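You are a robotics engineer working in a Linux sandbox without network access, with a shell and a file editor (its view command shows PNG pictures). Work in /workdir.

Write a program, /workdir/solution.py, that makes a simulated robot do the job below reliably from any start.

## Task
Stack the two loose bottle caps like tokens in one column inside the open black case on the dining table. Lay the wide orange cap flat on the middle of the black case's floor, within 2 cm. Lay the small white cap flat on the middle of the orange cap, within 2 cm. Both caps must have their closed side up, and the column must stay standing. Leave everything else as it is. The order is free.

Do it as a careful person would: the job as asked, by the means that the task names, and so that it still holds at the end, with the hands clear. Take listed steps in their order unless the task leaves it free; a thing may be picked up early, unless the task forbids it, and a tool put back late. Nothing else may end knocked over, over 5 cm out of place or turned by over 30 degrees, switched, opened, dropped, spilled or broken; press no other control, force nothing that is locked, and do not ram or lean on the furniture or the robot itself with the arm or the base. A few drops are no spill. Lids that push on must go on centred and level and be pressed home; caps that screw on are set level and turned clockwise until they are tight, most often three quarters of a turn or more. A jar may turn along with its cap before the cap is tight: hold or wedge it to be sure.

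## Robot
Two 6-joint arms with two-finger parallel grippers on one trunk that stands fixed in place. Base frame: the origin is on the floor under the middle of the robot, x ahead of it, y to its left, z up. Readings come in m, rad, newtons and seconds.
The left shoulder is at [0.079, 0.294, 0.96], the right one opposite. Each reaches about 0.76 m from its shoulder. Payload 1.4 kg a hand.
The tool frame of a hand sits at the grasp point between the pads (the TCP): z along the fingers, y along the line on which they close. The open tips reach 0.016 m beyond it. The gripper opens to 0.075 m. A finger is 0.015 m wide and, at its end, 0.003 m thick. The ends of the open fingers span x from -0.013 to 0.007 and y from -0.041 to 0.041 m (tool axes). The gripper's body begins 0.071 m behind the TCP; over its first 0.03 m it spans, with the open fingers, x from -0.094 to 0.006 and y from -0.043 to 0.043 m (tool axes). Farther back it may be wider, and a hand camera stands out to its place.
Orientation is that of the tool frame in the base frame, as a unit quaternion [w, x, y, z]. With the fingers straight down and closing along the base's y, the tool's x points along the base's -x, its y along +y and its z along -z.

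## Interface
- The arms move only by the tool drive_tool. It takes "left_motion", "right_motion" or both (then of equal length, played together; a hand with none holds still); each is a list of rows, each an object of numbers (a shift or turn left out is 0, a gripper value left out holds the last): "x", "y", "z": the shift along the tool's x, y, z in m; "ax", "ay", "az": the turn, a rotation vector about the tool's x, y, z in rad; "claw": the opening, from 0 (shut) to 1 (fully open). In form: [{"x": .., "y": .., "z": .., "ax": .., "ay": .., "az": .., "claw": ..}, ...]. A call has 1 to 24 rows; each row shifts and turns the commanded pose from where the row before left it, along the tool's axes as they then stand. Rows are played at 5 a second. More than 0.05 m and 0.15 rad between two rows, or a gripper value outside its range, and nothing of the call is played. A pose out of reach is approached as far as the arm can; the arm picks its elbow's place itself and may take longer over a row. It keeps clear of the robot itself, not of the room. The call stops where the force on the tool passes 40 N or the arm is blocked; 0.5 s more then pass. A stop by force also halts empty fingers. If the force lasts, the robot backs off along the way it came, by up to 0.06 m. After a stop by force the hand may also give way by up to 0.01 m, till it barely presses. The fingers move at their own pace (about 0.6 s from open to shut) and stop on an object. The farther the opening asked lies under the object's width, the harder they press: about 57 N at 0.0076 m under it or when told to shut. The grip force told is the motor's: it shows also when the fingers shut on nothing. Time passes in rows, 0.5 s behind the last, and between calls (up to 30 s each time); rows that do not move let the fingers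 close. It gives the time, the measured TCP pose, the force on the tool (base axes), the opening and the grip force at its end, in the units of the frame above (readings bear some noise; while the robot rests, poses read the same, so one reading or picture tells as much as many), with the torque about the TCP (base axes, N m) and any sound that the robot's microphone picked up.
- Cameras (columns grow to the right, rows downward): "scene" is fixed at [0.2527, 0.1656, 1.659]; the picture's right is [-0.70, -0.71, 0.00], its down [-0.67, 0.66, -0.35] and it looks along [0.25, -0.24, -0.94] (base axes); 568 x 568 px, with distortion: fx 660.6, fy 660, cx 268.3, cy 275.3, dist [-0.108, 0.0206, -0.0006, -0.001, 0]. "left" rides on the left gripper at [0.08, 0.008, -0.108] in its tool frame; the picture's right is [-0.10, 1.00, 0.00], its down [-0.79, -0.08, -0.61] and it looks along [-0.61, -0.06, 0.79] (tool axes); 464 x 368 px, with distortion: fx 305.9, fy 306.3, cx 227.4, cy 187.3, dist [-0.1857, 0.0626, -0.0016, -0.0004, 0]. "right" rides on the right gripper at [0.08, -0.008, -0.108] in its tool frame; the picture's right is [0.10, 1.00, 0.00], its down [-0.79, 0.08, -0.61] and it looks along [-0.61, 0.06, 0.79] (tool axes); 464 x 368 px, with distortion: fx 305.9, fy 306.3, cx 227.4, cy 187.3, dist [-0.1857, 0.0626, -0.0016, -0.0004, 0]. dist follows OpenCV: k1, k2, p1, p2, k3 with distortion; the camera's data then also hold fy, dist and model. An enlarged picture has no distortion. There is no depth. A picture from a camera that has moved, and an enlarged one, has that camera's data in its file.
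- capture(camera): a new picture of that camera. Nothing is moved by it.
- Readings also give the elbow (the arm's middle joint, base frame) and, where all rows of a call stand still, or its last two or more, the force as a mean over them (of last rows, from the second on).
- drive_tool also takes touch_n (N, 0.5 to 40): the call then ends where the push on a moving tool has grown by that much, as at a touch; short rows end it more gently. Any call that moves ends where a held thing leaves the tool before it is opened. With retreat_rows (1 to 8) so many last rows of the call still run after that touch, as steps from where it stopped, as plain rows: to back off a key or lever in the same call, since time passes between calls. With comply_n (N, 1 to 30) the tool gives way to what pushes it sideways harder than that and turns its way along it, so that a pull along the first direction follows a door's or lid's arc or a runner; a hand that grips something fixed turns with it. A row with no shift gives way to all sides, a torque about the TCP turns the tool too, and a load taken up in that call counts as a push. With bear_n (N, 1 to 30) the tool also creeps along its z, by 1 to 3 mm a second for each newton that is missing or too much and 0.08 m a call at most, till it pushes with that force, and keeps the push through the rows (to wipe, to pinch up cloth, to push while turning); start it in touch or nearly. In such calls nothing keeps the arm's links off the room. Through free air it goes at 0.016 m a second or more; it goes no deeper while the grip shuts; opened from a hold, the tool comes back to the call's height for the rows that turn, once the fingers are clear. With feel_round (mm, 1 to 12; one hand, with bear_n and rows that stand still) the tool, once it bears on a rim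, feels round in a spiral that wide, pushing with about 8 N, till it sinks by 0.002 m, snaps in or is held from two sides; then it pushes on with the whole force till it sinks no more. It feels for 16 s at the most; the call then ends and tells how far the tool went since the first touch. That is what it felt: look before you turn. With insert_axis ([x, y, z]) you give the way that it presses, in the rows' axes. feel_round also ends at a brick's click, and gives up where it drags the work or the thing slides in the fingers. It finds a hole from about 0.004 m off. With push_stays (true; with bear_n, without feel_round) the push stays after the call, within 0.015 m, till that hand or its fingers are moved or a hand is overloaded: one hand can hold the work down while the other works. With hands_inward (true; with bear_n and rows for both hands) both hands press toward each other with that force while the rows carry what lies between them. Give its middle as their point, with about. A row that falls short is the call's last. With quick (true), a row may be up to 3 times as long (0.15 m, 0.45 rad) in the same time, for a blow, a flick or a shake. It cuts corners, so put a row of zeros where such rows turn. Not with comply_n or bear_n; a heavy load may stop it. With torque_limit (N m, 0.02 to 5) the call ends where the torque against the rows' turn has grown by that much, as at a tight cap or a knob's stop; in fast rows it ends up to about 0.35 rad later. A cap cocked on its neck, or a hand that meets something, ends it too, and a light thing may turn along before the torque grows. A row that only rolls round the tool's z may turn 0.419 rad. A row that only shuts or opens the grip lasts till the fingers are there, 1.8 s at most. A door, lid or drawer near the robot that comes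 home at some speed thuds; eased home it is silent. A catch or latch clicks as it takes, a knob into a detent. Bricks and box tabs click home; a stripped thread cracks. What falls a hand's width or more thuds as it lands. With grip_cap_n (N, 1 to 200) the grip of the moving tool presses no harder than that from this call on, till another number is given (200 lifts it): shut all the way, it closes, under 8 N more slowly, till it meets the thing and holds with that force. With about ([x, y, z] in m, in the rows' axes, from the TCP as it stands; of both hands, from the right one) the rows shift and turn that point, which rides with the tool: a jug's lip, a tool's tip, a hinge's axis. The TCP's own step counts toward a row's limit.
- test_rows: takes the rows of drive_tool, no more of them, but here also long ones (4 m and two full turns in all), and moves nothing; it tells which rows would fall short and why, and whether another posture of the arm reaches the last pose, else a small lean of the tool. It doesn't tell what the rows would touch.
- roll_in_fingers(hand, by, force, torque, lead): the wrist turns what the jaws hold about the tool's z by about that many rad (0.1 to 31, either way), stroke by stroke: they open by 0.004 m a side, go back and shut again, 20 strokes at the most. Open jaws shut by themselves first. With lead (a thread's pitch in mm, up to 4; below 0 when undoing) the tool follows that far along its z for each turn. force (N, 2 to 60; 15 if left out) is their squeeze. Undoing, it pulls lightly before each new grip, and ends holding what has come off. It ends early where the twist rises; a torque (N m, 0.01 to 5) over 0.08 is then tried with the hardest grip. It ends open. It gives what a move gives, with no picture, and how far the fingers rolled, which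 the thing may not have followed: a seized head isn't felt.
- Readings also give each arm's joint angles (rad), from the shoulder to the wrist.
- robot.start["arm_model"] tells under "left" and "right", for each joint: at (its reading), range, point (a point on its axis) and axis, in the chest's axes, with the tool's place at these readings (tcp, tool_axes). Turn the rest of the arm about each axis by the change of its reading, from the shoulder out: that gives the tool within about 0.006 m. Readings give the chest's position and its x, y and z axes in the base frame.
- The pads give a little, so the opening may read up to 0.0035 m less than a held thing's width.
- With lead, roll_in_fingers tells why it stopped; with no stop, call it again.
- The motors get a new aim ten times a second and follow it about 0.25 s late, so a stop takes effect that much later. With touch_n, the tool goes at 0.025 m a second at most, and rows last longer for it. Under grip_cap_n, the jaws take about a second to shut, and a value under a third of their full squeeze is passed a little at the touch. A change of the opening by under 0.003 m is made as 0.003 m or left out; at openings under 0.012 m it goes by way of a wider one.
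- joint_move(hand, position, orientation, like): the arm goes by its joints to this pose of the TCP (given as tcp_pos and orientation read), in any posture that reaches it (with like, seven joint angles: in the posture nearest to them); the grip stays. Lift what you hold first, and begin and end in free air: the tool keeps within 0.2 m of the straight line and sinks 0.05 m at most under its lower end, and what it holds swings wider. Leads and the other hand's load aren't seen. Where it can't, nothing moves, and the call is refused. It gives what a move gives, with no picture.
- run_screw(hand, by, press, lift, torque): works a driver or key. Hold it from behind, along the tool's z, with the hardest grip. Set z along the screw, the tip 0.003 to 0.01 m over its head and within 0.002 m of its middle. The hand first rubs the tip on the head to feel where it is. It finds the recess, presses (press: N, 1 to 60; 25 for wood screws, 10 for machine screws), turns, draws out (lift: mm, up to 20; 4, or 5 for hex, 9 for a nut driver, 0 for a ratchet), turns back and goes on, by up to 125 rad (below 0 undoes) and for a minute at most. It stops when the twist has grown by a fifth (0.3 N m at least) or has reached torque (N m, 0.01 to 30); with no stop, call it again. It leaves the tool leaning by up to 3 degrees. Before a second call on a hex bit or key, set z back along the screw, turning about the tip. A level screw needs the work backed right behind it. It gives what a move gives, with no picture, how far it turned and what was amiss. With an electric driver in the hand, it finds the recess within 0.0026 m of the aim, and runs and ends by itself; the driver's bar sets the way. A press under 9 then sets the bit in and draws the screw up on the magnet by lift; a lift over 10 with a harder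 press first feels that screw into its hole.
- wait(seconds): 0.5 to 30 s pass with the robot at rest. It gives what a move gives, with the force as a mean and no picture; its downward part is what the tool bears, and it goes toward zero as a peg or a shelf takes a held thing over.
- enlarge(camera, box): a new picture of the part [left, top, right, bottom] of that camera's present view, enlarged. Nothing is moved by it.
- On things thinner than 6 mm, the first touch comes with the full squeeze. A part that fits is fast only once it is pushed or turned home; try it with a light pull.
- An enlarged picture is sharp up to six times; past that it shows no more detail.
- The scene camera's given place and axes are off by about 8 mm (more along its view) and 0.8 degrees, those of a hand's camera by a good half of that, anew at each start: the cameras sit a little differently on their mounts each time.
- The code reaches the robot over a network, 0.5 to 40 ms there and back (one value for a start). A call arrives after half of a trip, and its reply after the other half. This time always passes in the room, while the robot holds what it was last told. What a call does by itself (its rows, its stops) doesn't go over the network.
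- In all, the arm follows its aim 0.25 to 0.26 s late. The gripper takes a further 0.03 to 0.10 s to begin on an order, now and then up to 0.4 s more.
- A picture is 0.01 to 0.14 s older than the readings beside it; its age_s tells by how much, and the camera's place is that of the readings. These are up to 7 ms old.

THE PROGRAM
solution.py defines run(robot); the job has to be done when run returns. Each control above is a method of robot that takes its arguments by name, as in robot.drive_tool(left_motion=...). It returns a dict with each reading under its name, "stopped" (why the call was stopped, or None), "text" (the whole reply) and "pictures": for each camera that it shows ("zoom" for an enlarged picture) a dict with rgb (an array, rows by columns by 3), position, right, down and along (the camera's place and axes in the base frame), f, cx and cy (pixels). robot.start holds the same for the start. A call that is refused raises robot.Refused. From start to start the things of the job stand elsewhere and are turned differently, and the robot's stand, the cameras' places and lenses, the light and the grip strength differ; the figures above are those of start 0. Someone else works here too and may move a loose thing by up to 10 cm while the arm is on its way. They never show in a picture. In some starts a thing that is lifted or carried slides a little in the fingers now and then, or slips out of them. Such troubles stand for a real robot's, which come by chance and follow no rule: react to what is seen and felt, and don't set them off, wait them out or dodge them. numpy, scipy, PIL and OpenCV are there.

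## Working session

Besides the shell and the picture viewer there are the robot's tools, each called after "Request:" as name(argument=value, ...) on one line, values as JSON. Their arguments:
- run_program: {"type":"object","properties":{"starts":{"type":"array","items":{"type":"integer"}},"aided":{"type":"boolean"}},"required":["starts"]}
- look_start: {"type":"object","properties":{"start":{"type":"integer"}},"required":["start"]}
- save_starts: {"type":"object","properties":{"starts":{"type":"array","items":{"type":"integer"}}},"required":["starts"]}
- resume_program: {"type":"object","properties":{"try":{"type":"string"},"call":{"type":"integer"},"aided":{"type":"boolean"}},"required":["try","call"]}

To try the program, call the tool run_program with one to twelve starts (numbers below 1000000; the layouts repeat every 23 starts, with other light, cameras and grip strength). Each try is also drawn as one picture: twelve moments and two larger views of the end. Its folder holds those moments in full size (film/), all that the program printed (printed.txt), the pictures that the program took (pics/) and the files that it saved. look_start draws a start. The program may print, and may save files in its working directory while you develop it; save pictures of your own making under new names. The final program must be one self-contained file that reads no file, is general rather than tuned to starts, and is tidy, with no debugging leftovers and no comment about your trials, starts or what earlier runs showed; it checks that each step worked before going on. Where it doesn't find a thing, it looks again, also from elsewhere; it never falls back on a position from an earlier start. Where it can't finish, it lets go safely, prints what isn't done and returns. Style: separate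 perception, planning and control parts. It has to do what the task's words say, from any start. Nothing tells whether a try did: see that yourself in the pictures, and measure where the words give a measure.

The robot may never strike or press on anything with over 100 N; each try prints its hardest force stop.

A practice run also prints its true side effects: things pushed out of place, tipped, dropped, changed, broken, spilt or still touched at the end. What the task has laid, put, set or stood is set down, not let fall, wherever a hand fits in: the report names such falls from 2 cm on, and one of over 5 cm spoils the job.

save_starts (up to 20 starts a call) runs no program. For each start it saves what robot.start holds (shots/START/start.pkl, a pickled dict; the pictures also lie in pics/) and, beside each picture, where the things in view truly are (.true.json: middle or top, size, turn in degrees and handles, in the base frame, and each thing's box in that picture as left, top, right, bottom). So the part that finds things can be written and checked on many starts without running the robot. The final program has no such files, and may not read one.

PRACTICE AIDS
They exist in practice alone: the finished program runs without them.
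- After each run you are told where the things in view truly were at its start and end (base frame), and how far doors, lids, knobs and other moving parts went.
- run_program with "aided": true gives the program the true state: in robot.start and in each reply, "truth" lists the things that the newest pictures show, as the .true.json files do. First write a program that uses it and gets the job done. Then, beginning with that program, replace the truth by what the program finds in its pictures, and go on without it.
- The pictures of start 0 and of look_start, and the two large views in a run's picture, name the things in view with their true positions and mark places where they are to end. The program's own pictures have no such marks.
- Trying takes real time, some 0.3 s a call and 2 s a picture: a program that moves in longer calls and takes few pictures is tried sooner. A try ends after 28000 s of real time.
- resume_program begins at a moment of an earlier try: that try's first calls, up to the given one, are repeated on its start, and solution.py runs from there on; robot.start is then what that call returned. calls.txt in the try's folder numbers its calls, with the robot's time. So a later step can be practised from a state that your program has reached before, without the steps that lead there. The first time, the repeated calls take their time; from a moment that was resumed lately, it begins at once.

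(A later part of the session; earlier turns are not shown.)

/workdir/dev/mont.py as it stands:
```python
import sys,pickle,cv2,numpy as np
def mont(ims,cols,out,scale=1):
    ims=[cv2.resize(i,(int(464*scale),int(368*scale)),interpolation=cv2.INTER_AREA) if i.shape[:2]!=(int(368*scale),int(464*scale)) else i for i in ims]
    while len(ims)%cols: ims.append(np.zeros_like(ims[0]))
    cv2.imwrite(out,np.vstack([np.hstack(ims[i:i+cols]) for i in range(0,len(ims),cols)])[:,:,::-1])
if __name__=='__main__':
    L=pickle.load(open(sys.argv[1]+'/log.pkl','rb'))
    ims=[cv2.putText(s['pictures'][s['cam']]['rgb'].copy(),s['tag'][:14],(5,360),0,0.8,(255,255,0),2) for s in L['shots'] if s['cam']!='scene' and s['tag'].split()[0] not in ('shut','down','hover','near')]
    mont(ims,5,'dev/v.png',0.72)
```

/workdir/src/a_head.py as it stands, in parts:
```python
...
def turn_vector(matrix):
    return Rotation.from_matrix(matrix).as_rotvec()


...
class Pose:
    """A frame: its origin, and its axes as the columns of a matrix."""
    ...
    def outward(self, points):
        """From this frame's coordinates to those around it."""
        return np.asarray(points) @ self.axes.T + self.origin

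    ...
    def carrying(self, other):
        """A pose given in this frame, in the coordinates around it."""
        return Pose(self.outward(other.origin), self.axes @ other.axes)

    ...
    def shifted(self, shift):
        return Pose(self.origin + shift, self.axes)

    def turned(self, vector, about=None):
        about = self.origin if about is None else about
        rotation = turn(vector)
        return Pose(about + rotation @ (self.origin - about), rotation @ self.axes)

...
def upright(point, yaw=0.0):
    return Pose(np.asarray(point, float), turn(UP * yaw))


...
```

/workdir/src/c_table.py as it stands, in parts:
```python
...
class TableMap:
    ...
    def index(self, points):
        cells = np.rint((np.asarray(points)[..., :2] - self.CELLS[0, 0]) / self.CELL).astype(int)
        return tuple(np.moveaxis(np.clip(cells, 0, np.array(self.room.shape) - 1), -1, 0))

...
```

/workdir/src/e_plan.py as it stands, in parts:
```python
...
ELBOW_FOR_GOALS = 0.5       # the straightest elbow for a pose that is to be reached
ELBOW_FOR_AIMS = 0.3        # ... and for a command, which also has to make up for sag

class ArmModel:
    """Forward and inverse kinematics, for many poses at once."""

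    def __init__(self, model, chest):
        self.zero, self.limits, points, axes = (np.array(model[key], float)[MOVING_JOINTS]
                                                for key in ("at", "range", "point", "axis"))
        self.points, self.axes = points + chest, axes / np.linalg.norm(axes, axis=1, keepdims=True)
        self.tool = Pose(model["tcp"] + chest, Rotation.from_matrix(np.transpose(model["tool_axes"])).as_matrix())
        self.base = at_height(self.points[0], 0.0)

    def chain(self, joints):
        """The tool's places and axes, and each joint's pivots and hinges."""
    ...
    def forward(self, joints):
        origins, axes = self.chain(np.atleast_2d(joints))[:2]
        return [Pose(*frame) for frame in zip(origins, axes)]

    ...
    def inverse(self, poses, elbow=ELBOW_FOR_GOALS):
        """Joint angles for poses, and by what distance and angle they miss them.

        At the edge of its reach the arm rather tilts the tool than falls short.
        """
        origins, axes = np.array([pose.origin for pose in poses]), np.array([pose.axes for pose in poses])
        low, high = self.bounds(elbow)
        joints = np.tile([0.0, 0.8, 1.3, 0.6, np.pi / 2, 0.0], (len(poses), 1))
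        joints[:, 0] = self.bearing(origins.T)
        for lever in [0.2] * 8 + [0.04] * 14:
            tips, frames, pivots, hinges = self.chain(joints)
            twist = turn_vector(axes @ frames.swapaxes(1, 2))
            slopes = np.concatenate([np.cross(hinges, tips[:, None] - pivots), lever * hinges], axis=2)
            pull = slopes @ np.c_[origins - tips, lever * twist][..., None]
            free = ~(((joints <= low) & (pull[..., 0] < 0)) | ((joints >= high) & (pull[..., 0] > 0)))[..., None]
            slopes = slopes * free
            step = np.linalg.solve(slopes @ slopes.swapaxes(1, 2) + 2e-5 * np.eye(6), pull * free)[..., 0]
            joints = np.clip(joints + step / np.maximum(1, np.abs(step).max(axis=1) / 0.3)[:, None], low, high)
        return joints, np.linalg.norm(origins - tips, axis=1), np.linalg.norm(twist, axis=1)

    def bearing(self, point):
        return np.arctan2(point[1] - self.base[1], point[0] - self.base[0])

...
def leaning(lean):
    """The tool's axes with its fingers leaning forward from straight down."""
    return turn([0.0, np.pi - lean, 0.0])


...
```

```bash
cd /workdir && cat runs/011_start104/out.txt | cut -c1-200 | sed -n '230,420p'
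```

```text
[ 268.1]   move left [344.6 222.5 785.9] err [-4.3  0.2 -1.4] elbow 2.52 twist 0.0 gap 44.1 F [-3.1, -0.2, 2.5]
[ 268.8]   lower want 9.1 is 8.2 [-2.5 -3. ] 
[ 269.5]   lower want 6.1 is 6.9 [-1.6 -2.6] 
[ 270.3]   lower want 3.1 is 4.0 [-1.5 -2.8] 
[ 271.0]   lower want 0.1 is 0.6 [-1.7 -2.6] 
[ 271.7]   lower want -2.9 is 0.6 [-1.2 -2.3] 
[ 272.4]   lower want -5.9 is 0.5 [ 1.6 -1.7] 
[ 276.6]   move left [342.1 221.3 850. ] err [ 0.8  0.5 -4.6] elbow 2.41 twist 0.0 gap 58.2 F [0.0, -0.5, -2.0]
>>> Setback: the orange cap met something on its way down.
[ 277.7]   move left [342.9 221.8 890. ] err [-0.1  0.5  0.7] elbow 2.31 twist 0.0 gap 58.2 F [-0.4, 0.4, -2.8]
[ 281.6]   move left [ 281.9  486.7 1000. ] err [-0.1 -3.2  3.6] elbow 1.91 twist 0.0 gap 58.2 F [-3.2, -2.5, -3.8]
[ 281.6] zoom black case sup 0.96 vis 1.00 d [612.2  97.7 747.3] [  0.   -0.  153.6] at [612.2  97.7 747.3] tilt 0.0
[ 281.6] zoom white cap sup 0.96 vis 1.00 d [409.5 278.  746.9] [ 0. -0.  0.] at [409.5 278.  746.9] tilt 0.0
[ 281.6] zoom orange cap sup 0.96 vis 1.00 d [333.9 204.  751. ] [ 0. -0. -0.] at [333.9 204.  751. ] tilt 0.0
[ 281.6] PLACES {'black case': [609.0, 95.0, 760.0], 'orange cap': [334.0, 201.0, 760.0], 'white cap': [409.0, 273.0, 760.0]}
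[ 281.6] PLAN orange cap black case right lean 46 take 91 (1.0, gap 0.075) put 51 (7.1) h 0.820 cost 12.2 [608.7  95.  764. ]
>>> The right hand moves the orange cap to the black case.
[ 290.9]   move right [335.2 151.1 885. ] err [-0.4  2.1  0.5] elbow 1.02 twist 0.0 gap 57.8 F [-7.7, -10.7, -1.7]
[ 292.4] find orange cap sup 0.99 vis 1.00 d [39.4 -9.2 15.5] [-2.3 -0.9 -0. ] at [342.4 240.6 775.5] tilt 2.5
[ 294.1]   move right [340.3 221.7 836.9] err [3.5 1.1 5.4] elbow 1.28 twist 0.0 gap 74.8 F [-5.0, -7.1, 1.0]
[ 294.1] find orange cap sup 0.99 vis 1.00 d [-0.7  6.1 -0.6] [-0.7 -1.4  0. ] at [336.4 239.8 774.6] tilt 3.7
[ 294.9]   move right [333.6 219.4 835.5] err [-2.4 -0.5 -7.8] elbow 1.36 twist 0.0 gap 74.8 F [7.7, 10.3, -2.2]
[ 295.9]   move right [333.6 219.4 835.5] err [1.6 0.6 1.5] elbow 1.36 twist 0.0 gap 74.8 F [2.7, 4.6, -1.7]
[ 295.9] find orange cap sup 0.99 vis 1.00 d [-2.1 -3.6  3.9] [-0.  -0.2 -0. ] at [339.8 237.6 778.6] tilt 3.9
[ 297.4]   move right [339.  228.8 798. ] err [-1.2  0.7  4.3] elbow 1.32 twist 0.0 gap 74.8 F [-4.4, -6.5, 1.9]
[ 297.4] find orange cap sup 0.99 vis 1.00 d [-0.7  4.2 -1.9] [ 0.2  0.1 -0. ] at [335.7 236.8 776.5] tilt 3.6
[ 297.4] grasp err [ 1.7 -3.2  6.3]
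[ 298.4]   move right [335.  228.1 795.9] err [1.8 1.1 1.3] elbow 1.34 twist 0.0 gap 74.8 F [0.7, 0.4, 2.2]
[ 298.4] find orange cap sup 0.93 vis 1.00 d [-0.7  1.  -0.3] [0.1 0.  0. ] at [334.7 236.2 776.2] tilt 3.5
[ 298.4] grasp err [ 1.8 -2.9  1.5]
[ 303.7]   move right [331.4 226.  854.8] err [-1.7 -0.5 -3.8] elbow 1.31 twist 0.0 gap 44.1 F [1.7, 2.3, -2.2]
[ 303.7] held orange cap sup 1.00 vis 0.68 d [-0.5  0.2  0.4] [ 0.   0.2 -0. ] at [330.  232.5 832.6] tilt 2.7
[ 307.6]   move right [573.1  51.2 838.6] err [2.3 1.5 5.8] elbow 1.09 twist 0.0 gap 44.1 F [4.1, 2.4, 1.0]
[ 307.6] held orange cap sup 0.86 vis 0.68 d [-1.7  0.   0.2] [0.1 0.1 0. ] at [578.4  56.6 826.1] tilt 0.6
[ 307.6] find black case sup 0.99 vis 0.78 d [ -1.8 -32.9  19.6] [-3.5  2.7 -2.2] at [624.9 123.7 779.6] tilt 4.4
[ 311.6]   move right [331.5 228.2 854.2] err [ 1.1 -4.4 -6.3] elbow 1.30 twist 0.0 gap 43.9 F [1.9, 3.2, -1.9]
[ 313.1]   move right [333.6 230.1 808.3] err [-1.   0.9  3.2] elbow 1.34 twist 0.0 gap 43.9 F [0.3, 0.3, 2.2]
[ 313.8]   lower want 14.0 is 10.9 [-0.5  2. ] 
[ 314.6]   lower want 11.0 is 7.3 [-0.6  2.2] 
[ 315.3]   lower want 8.0 is 7.2 [0.9 1.7] 
[ 316.0]   lower want 5.0 is 6.7 [1.8 1.1] 
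[ 316.7]   lower want 2.0 is 6.5 [3.5 0.3] 
[ 317.4]   lower want -1.0 is 5.9 [5.6 0. ] 
[ 321.4]   move right [332.5 234.2 850. ] err [ -0.7  -1.1 -10. ] elbow 1.30 twist 0.0 gap 58.0 F [-2.4, -4.9, -2.1]
[ 322.3]   move right [332.5 234.2 850. ] err [1.  0.2 0.6] elbow 1.30 twist 0.0 gap 58.0 F [0.2, -2.2, -1.0]
>>> Setback: the right arm does not reach far enough.
[ 323.4]   move right [333.5 234.4 890. ] err [ 0.4 -1.9  1.6] elbow 1.22 twist 0.0 gap 58.0 F [3.9, 6.7, -2.2]
[ 331.5]   move right [ 281.9 -486.9 1000. ] err [-0.4 -1.2  2.1] elbow 1.91 twist 0.0 gap 58.0 F [2.5, -1.2, 1.4]
[ 331.5] zoom black case sup 0.97 vis 1.00 d [609.1 100.7 747.8] [  0.   -0.  152.2] at [609.1 100.7 747.8] tilt 0.0
[ 331.5] zoom white cap sup 0.96 vis 1.00 d [409.5 278.  746.9] [ 0. -0.  0.] at [409.5 278.  746.9] tilt 0.0
[ 331.5] zoom orange cap sup 0.96 vis 1.00 d [334.1 212.4 749.8] [ 0. -0. -0.] at [334.1 212.4 749.8] tilt 0.0
[ 331.5] PLACES {'black case': [606.0, 98.0, 760.0], 'orange cap': [334.0, 209.0, 760.0], 'white cap': [409.0, 273.0, 760.0]}
[ 331.5] PLAN orange cap black case left lean 31 take 12 (6.1, gap 0.075) put 10 (6.3) h 0.820 cost 12.4 [605.7  98.  764. ]
>>> The left hand moves the orange cap to the black case.
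[ 336.3]   move left [285.4 198.9 885. ] err [2.1 0.2 2.4] elbow 2.43 twist 0.0 gap 58.2 F [0.7, 1.7, 2.5]
[ 337.8] find orange cap sup 1.00 vis 1.00 d [14.  28.4 -6. ] [ 1.8  2.1 -0. ] at [342.3 239.6 754. ] tilt 2.7
[ 339.4]   move left [329.3 234.9 818. ] err [-0.8  2.5 -2.4] elbow 2.54 twist 0.0 gap 75.0 F [-0.2, -1.7, 2.4]
[ 339.4] find orange cap sup 1.00 vis 1.00 d [-0.4 -5.8 -1.7] [1.5 1.  0. ] at [343.  233.8 752.1] tilt 4.5
[ 340.4]   move left [331.4 227.7 816.3] err [-1.2 -1.1 -0.5] elbow 2.49 twist 0.0 gap 75.0 F [-4.4, 2.8, -0.1]
[ 340.4] find orange cap sup 0.94 vis 1.00 d [ 0.2 -0.5  1.2] [ 0.2  0.  -0. ] at [343.3 233.3 753.3] tilt 4.7
[ 341.8]   move left [338.9 231.1 775.1] err [ 0.5 -1.   1.5] elbow 2.52 twist 0.0 gap 75.0 F [0.4, -1.7, 1.9]
[ 341.8] find orange cap sup 0.88 vis 1.00 d [ 1.9 -1.9  0.2] [0.2 0.  0. ] at [345.7 231.8 753.3] tilt 4.9
[ 341.8] grasp err [-1.7  1.   1.3]
[ 347.1]   move left [342.9 225.8 835.4] err [-0.  -1.1  0.9] elbow 2.40 twist 0.0 gap 44.1 F [0.2, -0.1, -3.1]
[ 347.1] held orange cap sup 1.00 vis 0.69 d [-0.1 -0.   0.2] [ 0.2 -0.1 -0. ] at [349.6 227.4 814.2] tilt 4.6
[ 350.4]   move left [548.3  88.3 841.7] err [ 0.2 -1.2 -1.4] elbow 1.23 twist 0.0 gap 44.1 F [-7.2, 6.0, -0.7]
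[ 350.4] held orange cap sup 1.00 vis 0.68 d [-1.3  0.1  0.6] [0.1 0.6 0. ] at [555.2  88.4 819.2] tilt 1.0
[ 350.4] find black case sup 0.91 vis 0.72 d [  0.4 -23.6  -8.2] [-1.7 -4.1 -1.9] at [616.3 119.1 751.8] tilt 4.4
[ 352.0]   move left [613.1 113.3 832.9] err [-0.   0.9 -5.6] elbow 0.52 twist 0.0 gap 44.1 F [7.2, -4.5, 0.8]
[ 352.0] held orange cap sup 1.00 vis 0.68 d [ 0.1  0.  -0. ] [0.  0.1 0. ] at [619.  116.6 805.9] tilt 4.9
[ 352.0] find black case sup 0.48 vis 0.38 d [  3.9   1.7 -21. ] [-0.  -0.8  0.1] at [611.1 120.9 731.1] tilt 5.2
[ 353.2]   move left [613.1 114.2 833.5] err [-2.1  1.3  5.8] elbow 0.50 twist 0.4 gap 44.1 F [-10.6, 2.7, -0.6]
[ 356.8]   move left [344.  226.1 834.5] err [-3.   3.9 -4.3] elbow 2.41 twist 0.0 gap 44.1 F [4.0, -2.1, -1.1]
[ 358.1]   move left [340.9 228.5 788.7] err [-5.6  1.7 -3.8] elbow 2.50 twist 0.0 gap 44.1 F [0.5, 0.2, 1.4]
[ 358.8]   lower want 6.3 is 6.4 [-4.5  2.1] 
[ 359.5]   lower want 3.3 is 3.6 [-4.5  2.1] 
[ 360.3]   lower want 0.3 is 2.3 [-3.8  1.2] 
[ 361.0]   lower want -2.7 is 2.5 [-3.2  0.6] 
[ 365.1]   move left [335.4 229.1 850. ] err [ 0.7  1.3 -3.4] elbow 2.40 twist 0.0 gap 58.0 F [-0.6, -0.2, -3.9]
>>> Setback: the black case is not where it was.
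[ 366.5]   move left [336.1 230.4 890. ] err [ 0.7 -0.2 -0.1] elbow 2.30 twist 0.0 gap 58.0 F [-0.2, -1.1, -2.3]
[ 369.0]   move left [ 281.9  486.7 1000. ] err [ 1.5 -1.8  5.5] elbow 1.91 twist 0.0 gap 58.0 F [-1.7, -2.7, -3.6]
[ 369.0] zoom black case sup 0.97 vis 1.00 d [446.  174.1 747.3] [  0.    0.  152.9] at [446.  174.1 747.3] tilt 0.0
[ 369.0] zoom white cap sup 0.71 vis 1.00 d [409.3 277.2 748.7] [ 0. -0.  0.] at [409.3 277.2 748.7] tilt 0.0
[ 369.0] zoom white cap sup 0.39 vis 1.00 d [839.  607.6 769.5] [0. 0. 0.] at [839.  607.6 769.5] tilt 0.0
[ 369.0] zoom orange cap sup 0.94 vis 1.00 d [332.5 213.2 749.4] [ 0. -0.  0.] at [332.5 213.2 749.4] tilt 0.0
[ 372.5]   move left [ 191.6  558.4 1000. ] err [-0.2  0.8 -6.5] elbow 1.91 twist 0.0 gap 58.0 F [-0.4, -3.1, -1.9]
[ 374.1]   move right [ 191.6 -558.6 1000. ] err [-1.8 -1.2 -1.8] elbow 1.91 twist 0.0 gap 58.0 F [0.9, 0.4, -0.7]
[ 374.1] zoom black case sup 0.82 vis 1.00 d [445.8 174.4 746.8] [  0.    0.  152.9] at [445.8 174.4 746.8] tilt 0.0
[ 374.1] zoom white cap sup 0.71 vis 1.00 d [409.2 276.6 750.1] [ 0. -0.  0.] at [409.2 276.6 750.1] tilt 0.0
[ 374.1] zoom white cap sup 0.42 vis 1.00 d [840.4 609.4 767.1] [0. 0. 0.] at [840.4 609.4 767.1] tilt 0.0
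[ 374.1] zoom orange cap sup 0.94 vis 1.00 d [332.5 213.1 749.7] [ 0. -0.  0.] at [332.5 213.1 749.7] tilt 0.0
[ 379.0]   move left [380.1 299.9 960. ] err [ 0.9 -2.6  2.1] elbow 1.78 twist 0.0 gap 58.0 F [-5.2, 0.4, -2.2]
[ 382.1]   move left [ 281.9  486.7 1000. ] err [-0.2 -1.1  2.6] elbow 1.91 twist 0.0 gap 58.0 F [-0.7, -0.8, -0.5]
[ 383.6]   move right [ 281.9 -486.9 1000. ] err [-0.2  6.8 -0.7] elbow 1.91 twist 0.0 gap 58.0 F [-1.9, 0.3, -2.4]
[ 383.6] PLACES {'black case': [444.0, 170.0, 760.0], 'white cap': [415.0, 271.0, 760.0], 'orange cap': [333.0, 210.0, 760.0]}
[ 383.6] PLAN orange cap black case right lean 34 take 17 (6.6, gap 0.059) put 51 (0.0) h 0.820 cost 6.6 [444.4 170.4 764. ]
>>> The right hand moves the orange cap to the black case.
[ 391.3]   move right [284.9 195.1 885. ] err [ 1.2  4.2 -0.1] elbow 0.65 twist 0.0 gap 58.0 F [-4.1, -11.6, -2.0]
[ 391.3] find orange cap sup 0.99 vis 1.00 d [16.6 38.7 16.6] [ 1.6 -1.4  0. ] at [337.4 251.5 776.6] tilt 2.1
[ 392.9]   move right [320.7 244.6 839.4] err [ -8.7 -23.5 -31.5] elbow 0.50 twist 1.8 gap 57.8 F [-3.3, -10.4, 1.2]
[ 393.7] STOP None ["right hand out of reach, approached as far as the arm can: row 1 (row 1: the arm would meet the robot's body; short by 0.005 m and 0.017 rad)", "right joints allow a turn about th
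[ 393.7]   move right [320.7 244.6 839.4] err [ -9.4 -22.8 -32.4] elbow 0.50 twist 1.8 gap 57.8 F [-2.6, -10.4, 4.4]
>>> Setback: the right arm did not get to where it was sent.
>>> Setback: the right arm does not reach far enough.
>>> Setback: the right arm does not reach far enough.
>>> Setback: the right arm does not reach far enough.
>>> Not done: the orange cap is not on the middle of the black case.
>>> Not done: the white cap is not on the middle of the orange cap.
```

View /workdir/runs/011_start104/film.png

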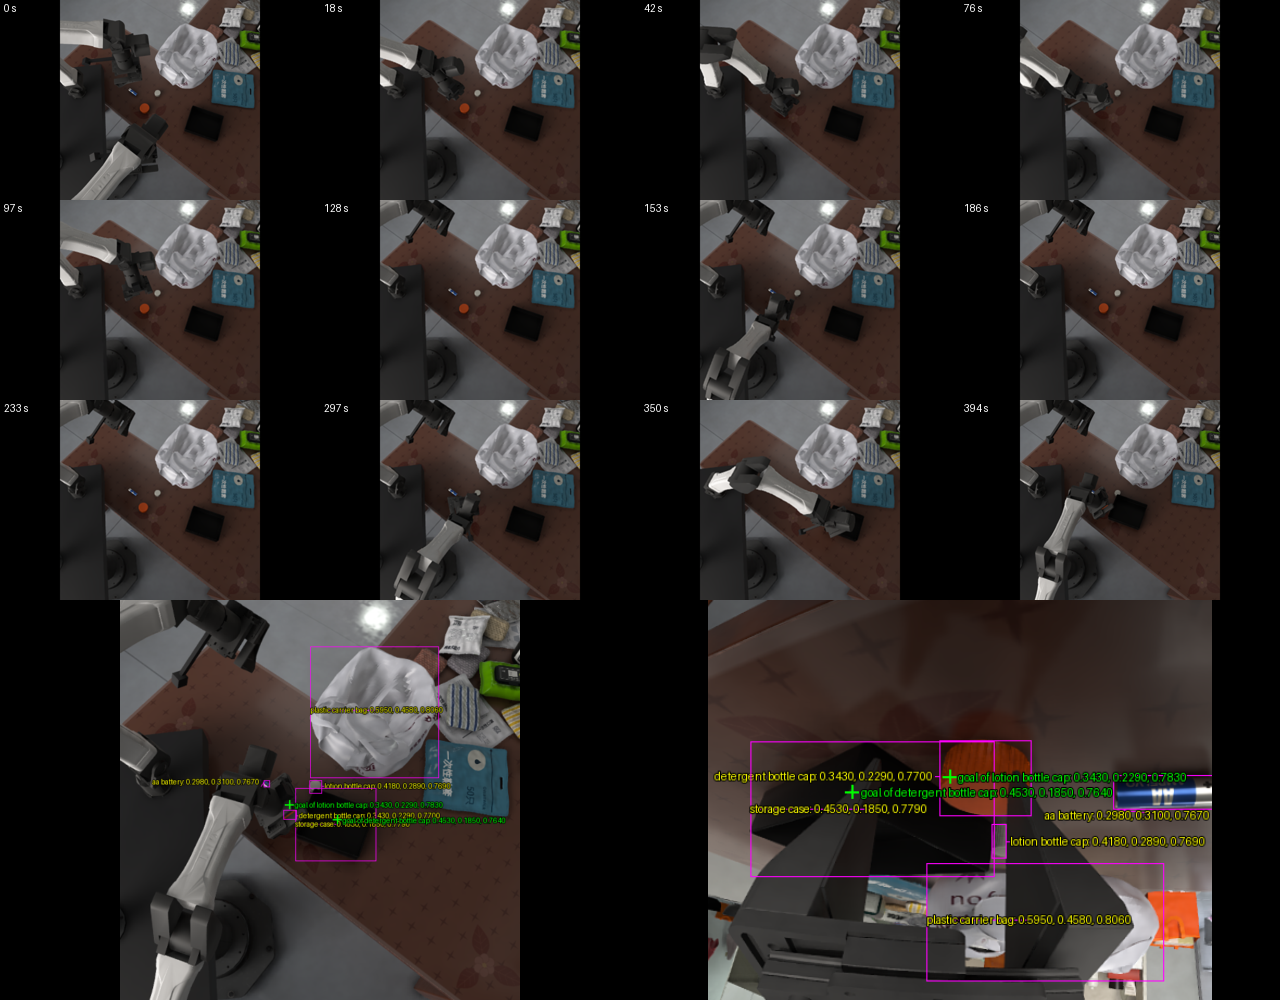

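```bash
cd /workdir && cat dev/common.py | head -60; grep -n "35[2-7]\.[0-9]" runs/011_start104/calls.txt | cut -c1-400 | head; ls shots/12
```

```text
import sys,pickle,glob,json,time
sys.path.insert(0,'/workdir/dev')
from mont import mont
for f in sorted(glob.glob('/workdir/src/[a-g]_*.py')): exec(compile(open(f).read(),f,'exec'))
def trace(*a): pass
np.set_printoptions(precision=1,suppress=True,linewidth=220)
def truth(r,name):
    for t in r['truth']:
        if t['name']==name: return t
def mount(h):
    s=1 if h=='left' else -1
    ax=np.array([[-0.0973*s,0.9953,0],[-0.787,-0.077*s,-0.612],[-0.6092,-0.0596*s,0.7908]]).T
    return Pose(np.array([0.0799,0.0079*s,-0.1075]),Rotation.from_matrix(ax).as_matrix())
def tool_of(pic,h):
    m=mount(h); R=pic.pose.axes@m.axes.T; return Pose(pic.pose.origin-R@m.origin,R)
def draw(im,pic,pose,pts,col,k=1):
    for p in pic.project(pose.outward(pts)): cv2.circle(im,(int(round(((p[0]+.5)*k-.5)*8)),int(round(((p[1]+.5)*k-.5)*8))),6,col,-1,cv2.LINE_AA,3)
def bright(pic): return (255*(pic.rgb/255)**0.7).astype(np.uint8)
283:283 352.0 s drive_tool
284:284 352.0 s capture
285:285 353.2 s drive_tool
286:286 356.8 s drive_tool
pics
start.pkl
```

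```bash
cd /workdir && cat > dev/t8.py <<'E'
exec(open('/workdir/dev/common.py').read())
st=pickle.load(open('shots/12/start.pkl','rb'))
m=ArmModel(st['arm_model']['left'],np.array(st['chest position']))
print(m.limits*57.3, m.points*1000, m.axes, m.zero)
np.set_printoptions(precision=3)
for R in np.arange(0.55,0.63,0.005):
    p=upright(m.base,-0.33).carrying(Pose(np.array([R,0,0.832]),leaning(np.radians(25))))
    j,miss,tw=m.inverse([p]); f=m.forward(j)[0]
    print(f'{R:.3f}',j[0],f'miss {miss[0]*1000:.1f} tw {np.degrees(tw[0]):.1f} real',(f.origin-p.origin)*1000)
E
python dev/t8.py
```

```text
[[-148.  173.]
 [ -88.  118.]
 [   2.  175.]
 [ -88.   88.]
 [   2.  178.]
 [-118.  118.]] [[  59.7  300.   919.2]
 [  79.3  304.2  960.1]
 [  94.   307.4 1223.7]
 [ 338.7  360.2 1193. ]
 [ 376.5  368.4 1118.5]
 [ 337.5  359.7 1083.7]] [[ 0.   0.  -1. ]
 [-0.2  1.   0. ]
 [-0.2  1.   0. ]
 [-0.2  1.   0. ]
 [ 1.   0.2 -0. ]
 [ 0.   0.   1. ]] [-0.2  0.1  1.9  1.2  1.6 -0.2]
0.550 [0.33  0.979 0.987 0.739 1.571 0.   ] miss 0.0 tw 0.0 real [ 0.  0. -0.]
0.555 [0.33  1.007 0.934 0.764 1.571 0.   ] miss 0.0 tw 0.0 real [ 0.  0. -0.]
0.560 [0.33  1.038 0.876 0.792 1.571 0.   ] miss 0.0 tw 0.0 real [ 0.  0. -0.]
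0.565 [0.33  1.071 0.812 0.822 1.571 0.   ] miss 0.0 tw 0.0 real [-0. -0. -0.]
0.570 [0.33  1.108 0.741 0.856 1.571 0.   ] miss 0.0 tw 0.0 real [ 0.  0. -0.]
0.575 [0.33  1.151 0.658 0.897 1.571 0.   ] miss 0.0 tw 0.0 real [-0.  0. -0.]
0.580 [0.33  1.204 0.554 0.948 1.571 0.   ] miss 0.0 tw 0.0 real [-0.  0. -0.]
0.585 [0.33  1.232 0.5   0.961 1.571 0.   ] miss 0.1 tw 0.7 real [-0.07   0.024 -0.016]
0.590 [0.33  1.231 0.5   0.946 1.571 0.   ] miss 42.0 tw 5.4 real [-1.296  0.444  1.599]
0.595 [0.33  1.228 0.5   0.935 1.571 0.   ] miss 68.5 tw 8.8 real [-3.245  1.111  4.209]
0.600 [0.33  1.222 0.5   0.93  1.571 0.   ] miss 95.0 tw 12.3 real [-6.082  2.083  7.961]
0.605 [0.33  1.217 0.5   0.923 1.571 0.   ] miss 113.7 tw 14.5 real [-8.614  2.95  11.39 ]
0.610 [0.33  1.385 0.5   1.057 1.571 0.   ] miss 14.9 tw 4.9 real [-70.372  24.097 -86.102]
0.615 [0.33  1.385 0.5   1.04  1.571 0.   ] miss 15.1 tw 6.1 real [-71.178  24.373 -85.825]
0.620 [0.33  1.385 0.5   1.022 1.571 0.   ] miss 15.3 tw 7.2 real [-71.812  24.59  -85.953]
0.625 [0.33  1.387 0.5   1.002 1.571 0.   ] miss 15.6 tw 8.3 real [-72.34   24.771 -86.354]
```

```bash
cd /workdir && python - <<'E'
s=open('src/e_plan.py').read()
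a=s.index("        for lever in [0.2] * 8 + [0.04] * 14:")
b=s.index("    def bearing(self, point):")
s=s[:a]+'''        for lever in [0.2] * 8 + [0.04] * 10:
            tips, frames, pivots, hinges = self.chain(joints)
            slopes = np.concatenate([np.cross(hinges, tips[:, None] - pivots), lever * hinges], axis=2)
            error = np.c_[origins - tips, lever * turn_vector(axes @ frames.swapaxes(1, 2))]
            joints = joints + bounded_step(slopes, error, low - joints, high - joints)
        tips, frames = self.chain(joints)[:2]
        twist = turn_vector(axes @ frames.swapaxes(1, 2))
        return joints, np.linalg.norm(origins - tips, axis=1), np.linalg.norm(twist, axis=1)

'''+s[b:]
s=s.replace('''class ArmModel:
''','''def bounded_step(slopes, error, least, most):
    """The joint steps that make up for errors best, with joints that would pass a bound held at it."""
    step, free = np.zeros(least.shape), np.ones(least.shape, bool)
    for _ in range(3):
        acting = slopes * free[..., None]
        rest = error - np.einsum("nj,njk->nk", step, slopes)
        step += np.linalg.solve(acting @ acting.swapaxes(1, 2) + 2e-5 * np.eye(6), acting @ rest[..., None])[..., 0]
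        free &= (step >= least) & (step <= most)
        step = np.clip(step, least, most)
    return step / np.maximum(1, np.abs(step).max(axis=1, keepdims=True) / 0.3)


class ArmModel:
''')
open('src/e_plan.py','w').write(s)
E
python dev/t8.py | tail -16
cat > dev/t9.py <<'E'
exec(open('/workdir/dev/common.py').read())
st=pickle.load(open('shots/12/start.pkl','rb'))
rng=np.random.default_rng(0)
for side in ('left','right'):
  m=ArmModel(st['arm_model'][side],np.array(st['chest position']))
  for el in (ELBOW_FOR_GOALS,ELBOW_FOR_AIMS):
    P=[]
    for i in range(6000):
        b=rng.uniform(-1.4,1.4);R=rng.uniform(0.2,0.72);z=rng.uniform(0.76,1.02)
        p=upright(m.base,b).outward([R,0,z])
        P.append(upright(p,b+rng.uniform(-1.3,1.3)).carrying(Pose(np.zeros(3),leaning(rng.uniform(0.2,0.9)))).turned(rng.normal(0,.04,3)))
    t=time.time(); j,miss,tw=m.inverse(P,el); t=time.time()-t
    j2,miss2,tw2=m.inverse([p.shifted(rng.normal(0,.0006,3)) for p in P],el)
    d=np.array([np.linalg.norm(a.origin-b.origin) for a,b in zip(m.forward(j),m.forward(j2))])
    ok=(miss<0.01)&(tw<0.28)
    print(side,el,f'{t:.2f}s ok {ok.mean():.2f} jump max {d[ok].max()*1000:.1f} all {d.max()*1000:.1f} n>4mm {(d>0.004).sum()} jointjump {np.abs(j-j2)[ok].max():.3f}', np.histogram(miss,[0,1e-4,1e-3,3e-3,1e-2,3e-2,1])[0])
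E
python dev/t9.py
```

```text
0.550 [0.33  0.979 0.987 0.739 1.571 0.   ] miss 0.0 tw 0.0 real [-0. -0. -0.]
0.555 [0.33  1.007 0.934 0.764 1.571 0.   ] miss 0.0 tw 0.0 real [0. 0. 0.]
0.560 [0.33  1.038 0.876 0.792 1.571 0.   ] miss 0.0 tw 0.0 real [-0.  0. -0.]
0.565 [0.33  1.071 0.812 0.822 1.571 0.   ] miss 0.0 tw 0.0 real [ 0. -0. -0.]
0.570 [0.33  1.108 0.741 0.856 1.571 0.   ] miss 0.0 tw 0.0 real [-0.  0. -0.]
0.575 [0.33  1.151 0.658 0.897 1.571 0.   ] miss 0.0 tw 0.0 real [ 0.  0. -0.]
0.580 [0.33  1.204 0.554 0.948 1.571 0.   ] miss 0.0 tw 0.0 real [0. 0. 0.]
0.585 [0.33  1.232 0.5   0.961 1.571 0.   ] miss 0.1 tw 0.7 real [-0.07   0.024 -0.016]
0.590 [0.33  1.235 0.5   0.939 1.571 0.   ] miss 0.2 tw 1.8 real [-0.189  0.065 -0.042]
0.595 [0.33  1.238 0.5   0.917 1.571 0.   ] miss 0.3 tw 2.9 real [-0.309  0.106 -0.068]
0.600 [0.33  1.241 0.5   0.894 1.571 0.   ] miss 0.5 tw 4.0 real [-0.43   0.147 -0.094]
0.605 [0.33  1.244 0.5   0.871 1.571 0.   ] miss 0.6 tw 5.2 real [-0.552  0.189 -0.118]
0.610 [0.33  1.247 0.5   0.848 1.571 0.   ] miss 0.7 tw 6.3 real [-0.677  0.232 -0.142]
0.615 [0.33  1.251 0.5   0.825 1.571 0.   ] miss 0.9 tw 7.4 real [-0.803  0.275 -0.166]
0.620 [0.33  1.255 0.5   0.801 1.571 0.   ] miss 1.0 tw 8.6 real [-0.932  0.319 -0.189]
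0.625 [0.33  1.258 0.5   0.777 1.571 0.   ] miss 1.1 tw 9.7 real [-1.063  0.364 -0.211]
left 0.5 0.49s ok 0.77 jump max 101.7 all 272.9 n>4mm 123 jointjump 2.571 [3948  349  336   89  183 1095]
left 0.3 0.50s ok 0.79 jump max 15.1 all 226.2 n>4mm 65 jointjump 0.190 [3995  357  599  352  160  537]
right 0.5 0.50s ok 0.82 jump max 19.2 all 271.7 n>4mm 106 jointjump 0.601 [4247  370  351   52  151  829]
right 0.3 0.51s ok 0.84 jump max 21.1 all 214.8 n>4mm 24 jointjump 0.399 [4228  402  694  512   94   70]
```

```bash
cd /workdir && cat > dev/t9.py <<'E'
exec(open('/workdir/dev/common.py').read())
np.set_printoptions(precision=2)
st=pickle.load(open('shots/12/start.pkl','rb'))
rng=np.random.default_rng(0)
for side in ('left','right'):
  m=ArmModel(st['arm_model'][side],np.array(st['chest position']))
  for el in (ELBOW_FOR_GOALS,ELBOW_FOR_AIMS):
    P=[];par=[]
    for i in range(6000):
        b=rng.uniform(-1.4,1.4);R=rng.uniform(0.2,0.72);z=rng.uniform(0.76,1.02);sw=rng.uniform(-1.3,1.3);le=rng.uniform(0.2,0.9)
        p=upright(m.base,b).outward([R,0,z]);par.append((R,z,sw,le))
        P.append(upright(p,b+sw).carrying(Pose(np.zeros(3),leaning(le))).turned(rng.normal(0,.04,3)))
    t=time.time(); j,miss,tw=m.inverse(P,el); t=time.time()-t
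    j2,miss2,tw2=m.inverse([p.shifted(rng.normal(0,.0006,3)) for p in P],el)
    d=np.array([np.linalg.norm(a.origin-b.origin) for a,b in zip(m.forward(j),m.forward(j2))])
    ok=(miss<0.01)&(tw<0.28)
    print(side,el,f'{t:.2f}s ok {ok.mean():.2f} jump max {d[ok].max()*1000:.1f} all {d.max()*1000:.1f} n>4mm {(d>0.004).sum()} ok&bad {(ok&(d>.004)).sum()} jointjump {np.abs(j-j2)[ok].max():.3f}', np.histogram(miss,[0,1e-4,1e-3,3e-3,1e-2,3e-2,1])[0])
    for i in np.flatnonzero(miss>0.03)[:6]: print('   ',np.array(par[i]),j[i],f'{miss[i]*1000:.0f} {np.degrees(tw[i]):.0f}')
E
python dev/t9.py
```

```text
left 0.5 0.49s ok 0.77 jump max 101.7 all 272.9 n>4mm 123 ok&bad 6 jointjump 2.571 [3948  349  336   89  183 1095]
    [ 0.69  0.97 -1.29  0.8 ] [-0.38  1.11  0.5   1.23  0.35 -1.67] 111 30
    [ 0.61  0.82 -1.16  0.48] [ 0.1   1.2   0.5   1.29  1.21 -1.68] 61 31
    [0.58 1.   1.22 0.21] [1.2  0.92 0.5  1.48 2.19 2.  ] 38 52
    [0.71 0.99 0.84 0.54] [1.49 1.17 0.53 1.39 2.27 1.84] 309 27
    [0.47 0.85 1.29 0.42] [-0.58  0.76  2.09  0.26  2.91 -1.99] 78 150
    [0.7  1.   0.65 0.8 ] [-0.32  0.95  0.5   1.29  2.35  1.68] 130 55
left 0.3 0.47s ok 0.79 jump max 15.1 all 226.2 n>4mm 65 ok&bad 1 jointjump 0.190 [3995  357  599  352  160  537]
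    [ 0.72  0.82 -0.29  0.48] [0.93 1.51 0.33 0.47 1.19 0.18] 53 29
    [ 0.25  0.86 -0.63  0.42] [-0.01 -1.36  2.99  1.3   0.76  2.02] 107 146
    [0.2  0.94 0.61 0.23] [ 3.   -1.52  3.03  1.52  0.05 -0.49] 47 84
    [ 0.65  0.84 -1.25  0.79] [ 1.41  0.57  1.78 -0.01  2.19 -0.02] 179 97
    [0.24 0.87 0.88 0.27] [ 0.26 -1.52  3.03  1.52  2.5  -2.04] 93 123
    [ 0.56  0.92 -1.09  0.77] [ 1.22  0.23  1.97  0.06  1.67 -0.29] 134 63
right 0.5 0.47s ok 0.82 jump max 19.2 all 271.7 n>4mm 106 ok&bad 4 jointjump 0.601 [4247  370  351   52  151  829]
    [ 0.64  0.94 -0.53  0.33] [0.98 1.   0.5  1.44 2.05 1.9 ] 92 74
    [ 0.68  0.95 -1.16  0.84] [0.13 1.02 0.5  1.12 2.22 1.48] 86 27
    [0.54 1.   0.24 0.34] [-1.    0.88  0.5   1.47  1.24 -0.86] 45 36
    [0.65 0.77 0.65 0.35] [-0.79  1.99  0.5   1.45  3.02 -1.98] 223 160
    [0.67 0.9  0.36 0.25] [-0.58  1.08  0.5   1.33  0.92 -1.67] 108 73
    [0.7  0.99 0.09 0.36] [-0.26  1.09  0.5   1.17  1.3  -1.12] 154 57
right 0.3 0.47s ok 0.84 jump max 21.1 all 214.8 n>4mm 24 ok&bad 3 jointjump 0.399 [4228  402  694  512   94   70]
    [ 0.72  0.94 -1.22  0.29] [1.37 1.58 0.3  0.53 1.81 1.19] 199 37
    [ 0.54  0.93 -0.03  0.21] [0.15 1.11 0.3  1.52 1.64 0.03] 44 5
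    [0.69 1.01 0.79 0.54] [-1.32  1.08  0.31  0.95  1.1  -1.  ] 50 31
    [ 0.61  0.94 -1.24  0.23] [1.39 1.12 0.3  1.41 1.86 1.74] 33 34
    [0.7  0.8  0.55 0.24] [-0.6   1.69  0.3   0.07  0.96 -0.18] 55 56
    [ 0.7   0.84 -1.06  0.27] [0.2  1.57 0.3  0.28 2.11 0.85] 47 51
```

```bash
cd /workdir && python - <<'E'
s=open('src/e_plan.py').read()
a=s.index("def bounded_step")
b=s.index("class ArmModel:")
s=s[:a]+'''def bounded_step(slopes, error, least, most):
    """The joint steps that make up for errors best, with joints that would pass a bound held at it."""
    step, free = np.zeros(least.shape), np.ones(least.shape, bool)
    damping = (1e-5 + np.sum(error ** 2, axis=1))[:, None, None] * np.eye(6)
    for _ in range(3):
        acting = slopes * free[..., None]
        rest = error - np.einsum("nj,njk->nk", step, slopes)
        step += np.linalg.solve(acting @ acting.swapaxes(1, 2) + damping, acting @ rest[..., None])[..., 0]
        free &= (step >= least) & (step <= most)
        step = np.clip(step, least, most)
    return step


'''+s[b:]
s=s.replace("[0.2] * 8 + [0.04] * 10","[0.2] * 10 + [0.04] * 12")
open('src/e_plan.py','w').write(s)
E
python dev/t9.py; python dev/t8.py | tail -10
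```

```text
left 0.5 0.54s ok 0.79 jump max 29.9 all 310.2 n>4mm 27 ok&bad 3 jointjump 2.814 [3969  362  703  595   96  275]
    [0.55 0.9  0.89 0.54] [ 1.79  2.    2.99 -0.17  1.35 -2.  ] 313 81
    [0.28 0.78 1.22 0.67] [ 2.05  2.    2.85 -0.22  1.22 -2.  ] 44 69
    [ 0.52  0.91 -1.03  0.61] [-1.74  2.    2.99 -0.14  1.81  2.  ] 286 85
    [ 0.44  0.84 -1.29  0.56] [-1.96  2.    2.95 -0.21  1.82  2.  ] 201 78
    [0.57 0.85 1.12 0.43] [ 1.76  2.    2.95 -0.19  1.57 -2.  ] 334 82
    [0.52 0.82 0.68 0.46] [ 1.8   2.    2.92 -0.2   1.37 -2.  ] 279 80
left 0.3 0.52s ok 0.80 jump max 2.7 all 183.8 n>4mm 20 ok&bad 0 jointjump 0.072 [4029  354  704  525   77  311]
    [ 0.25  0.86 -0.63  0.42] [-2.56 -0.32  3.03  1.52  2.38  2.04] 130 57
    [0.2  0.94 0.61 0.23] [ 3.   -0.6   3.03  1.52  0.26 -1.38] 47 76
    [ 0.65  0.84 -1.25  0.79] [-1.71  2.04  2.91 -0.18  1.82  2.04] 413 76
    [0.24 0.87 0.88 0.27] [ 3.   -0.73  3.03  1.52  0.45 -1.43] 108 60
    [ 0.56  0.92 -1.09  0.77] [-1.74  2.04  3.01 -0.19  1.81  2.04] 321 81
    [ 0.28  0.87 -1.08  0.8 ] [-2.01  2.04  3.03 -0.32  1.87  2.04] 39 76
right 0.5 0.52s ok 0.84 jump max 11.7 all 23.2 n>4mm 3 ok&bad 1 jointjump 0.356 [4247  391  715  612   33    2]
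    [0.52 0.98 0.3  0.28] [-0.69  0.9   0.5   1.48  1.42 -0.55] 32 16
    [0.52 0.96 0.14 0.23] [ 0.34  0.94  0.5   1.48  1.49 -0.29] 37 9
right 0.3 0.52s ok 0.84 jump max 19.8 all 19.8 n>4mm 5 ok&bad 4 jointjump 0.496 [4226  415  762  584   13    0]
0.580 [0.33  1.204 0.554 0.948 1.571 0.   ] miss 0.0 tw 0.0 real [-0.  0.  0.]
0.585 [0.33  1.232 0.5   0.961 1.571 0.   ] miss 0.1 tw 0.7 real [-0.07   0.024 -0.016]
0.590 [0.33  1.235 0.5   0.939 1.571 0.   ] miss 0.2 tw 1.8 real [-0.189  0.065 -0.042]
0.595 [0.33  1.238 0.5   0.917 1.571 0.   ] miss 0.3 tw 2.9 real [-0.309  0.106 -0.068]
0.600 [0.33  1.241 0.5   0.894 1.571 0.   ] miss 0.5 tw 4.0 real [-0.43   0.147 -0.094]
0.605 [0.33  1.244 0.5   0.871 1.571 0.   ] miss 0.6 tw 5.2 real [-0.552  0.189 -0.118]
0.610 [0.33  1.247 0.5   0.848 1.571 0.   ] miss 0.7 tw 6.3 real [-0.677  0.232 -0.142]
0.615 [0.33  1.251 0.5   0.825 1.571 0.   ] miss 0.9 tw 7.4 real [-0.803  0.275 -0.166]
0.620 [0.33  1.255 0.5   0.801 1.571 0.   ] miss 1.0 tw 8.6 real [-0.932  0.319 -0.189]
0.625 [0.33  1.258 0.5   0.777 1.571 0.   ] miss 1.1 tw 9.7 real [-1.063  0.364 -0.211]
```

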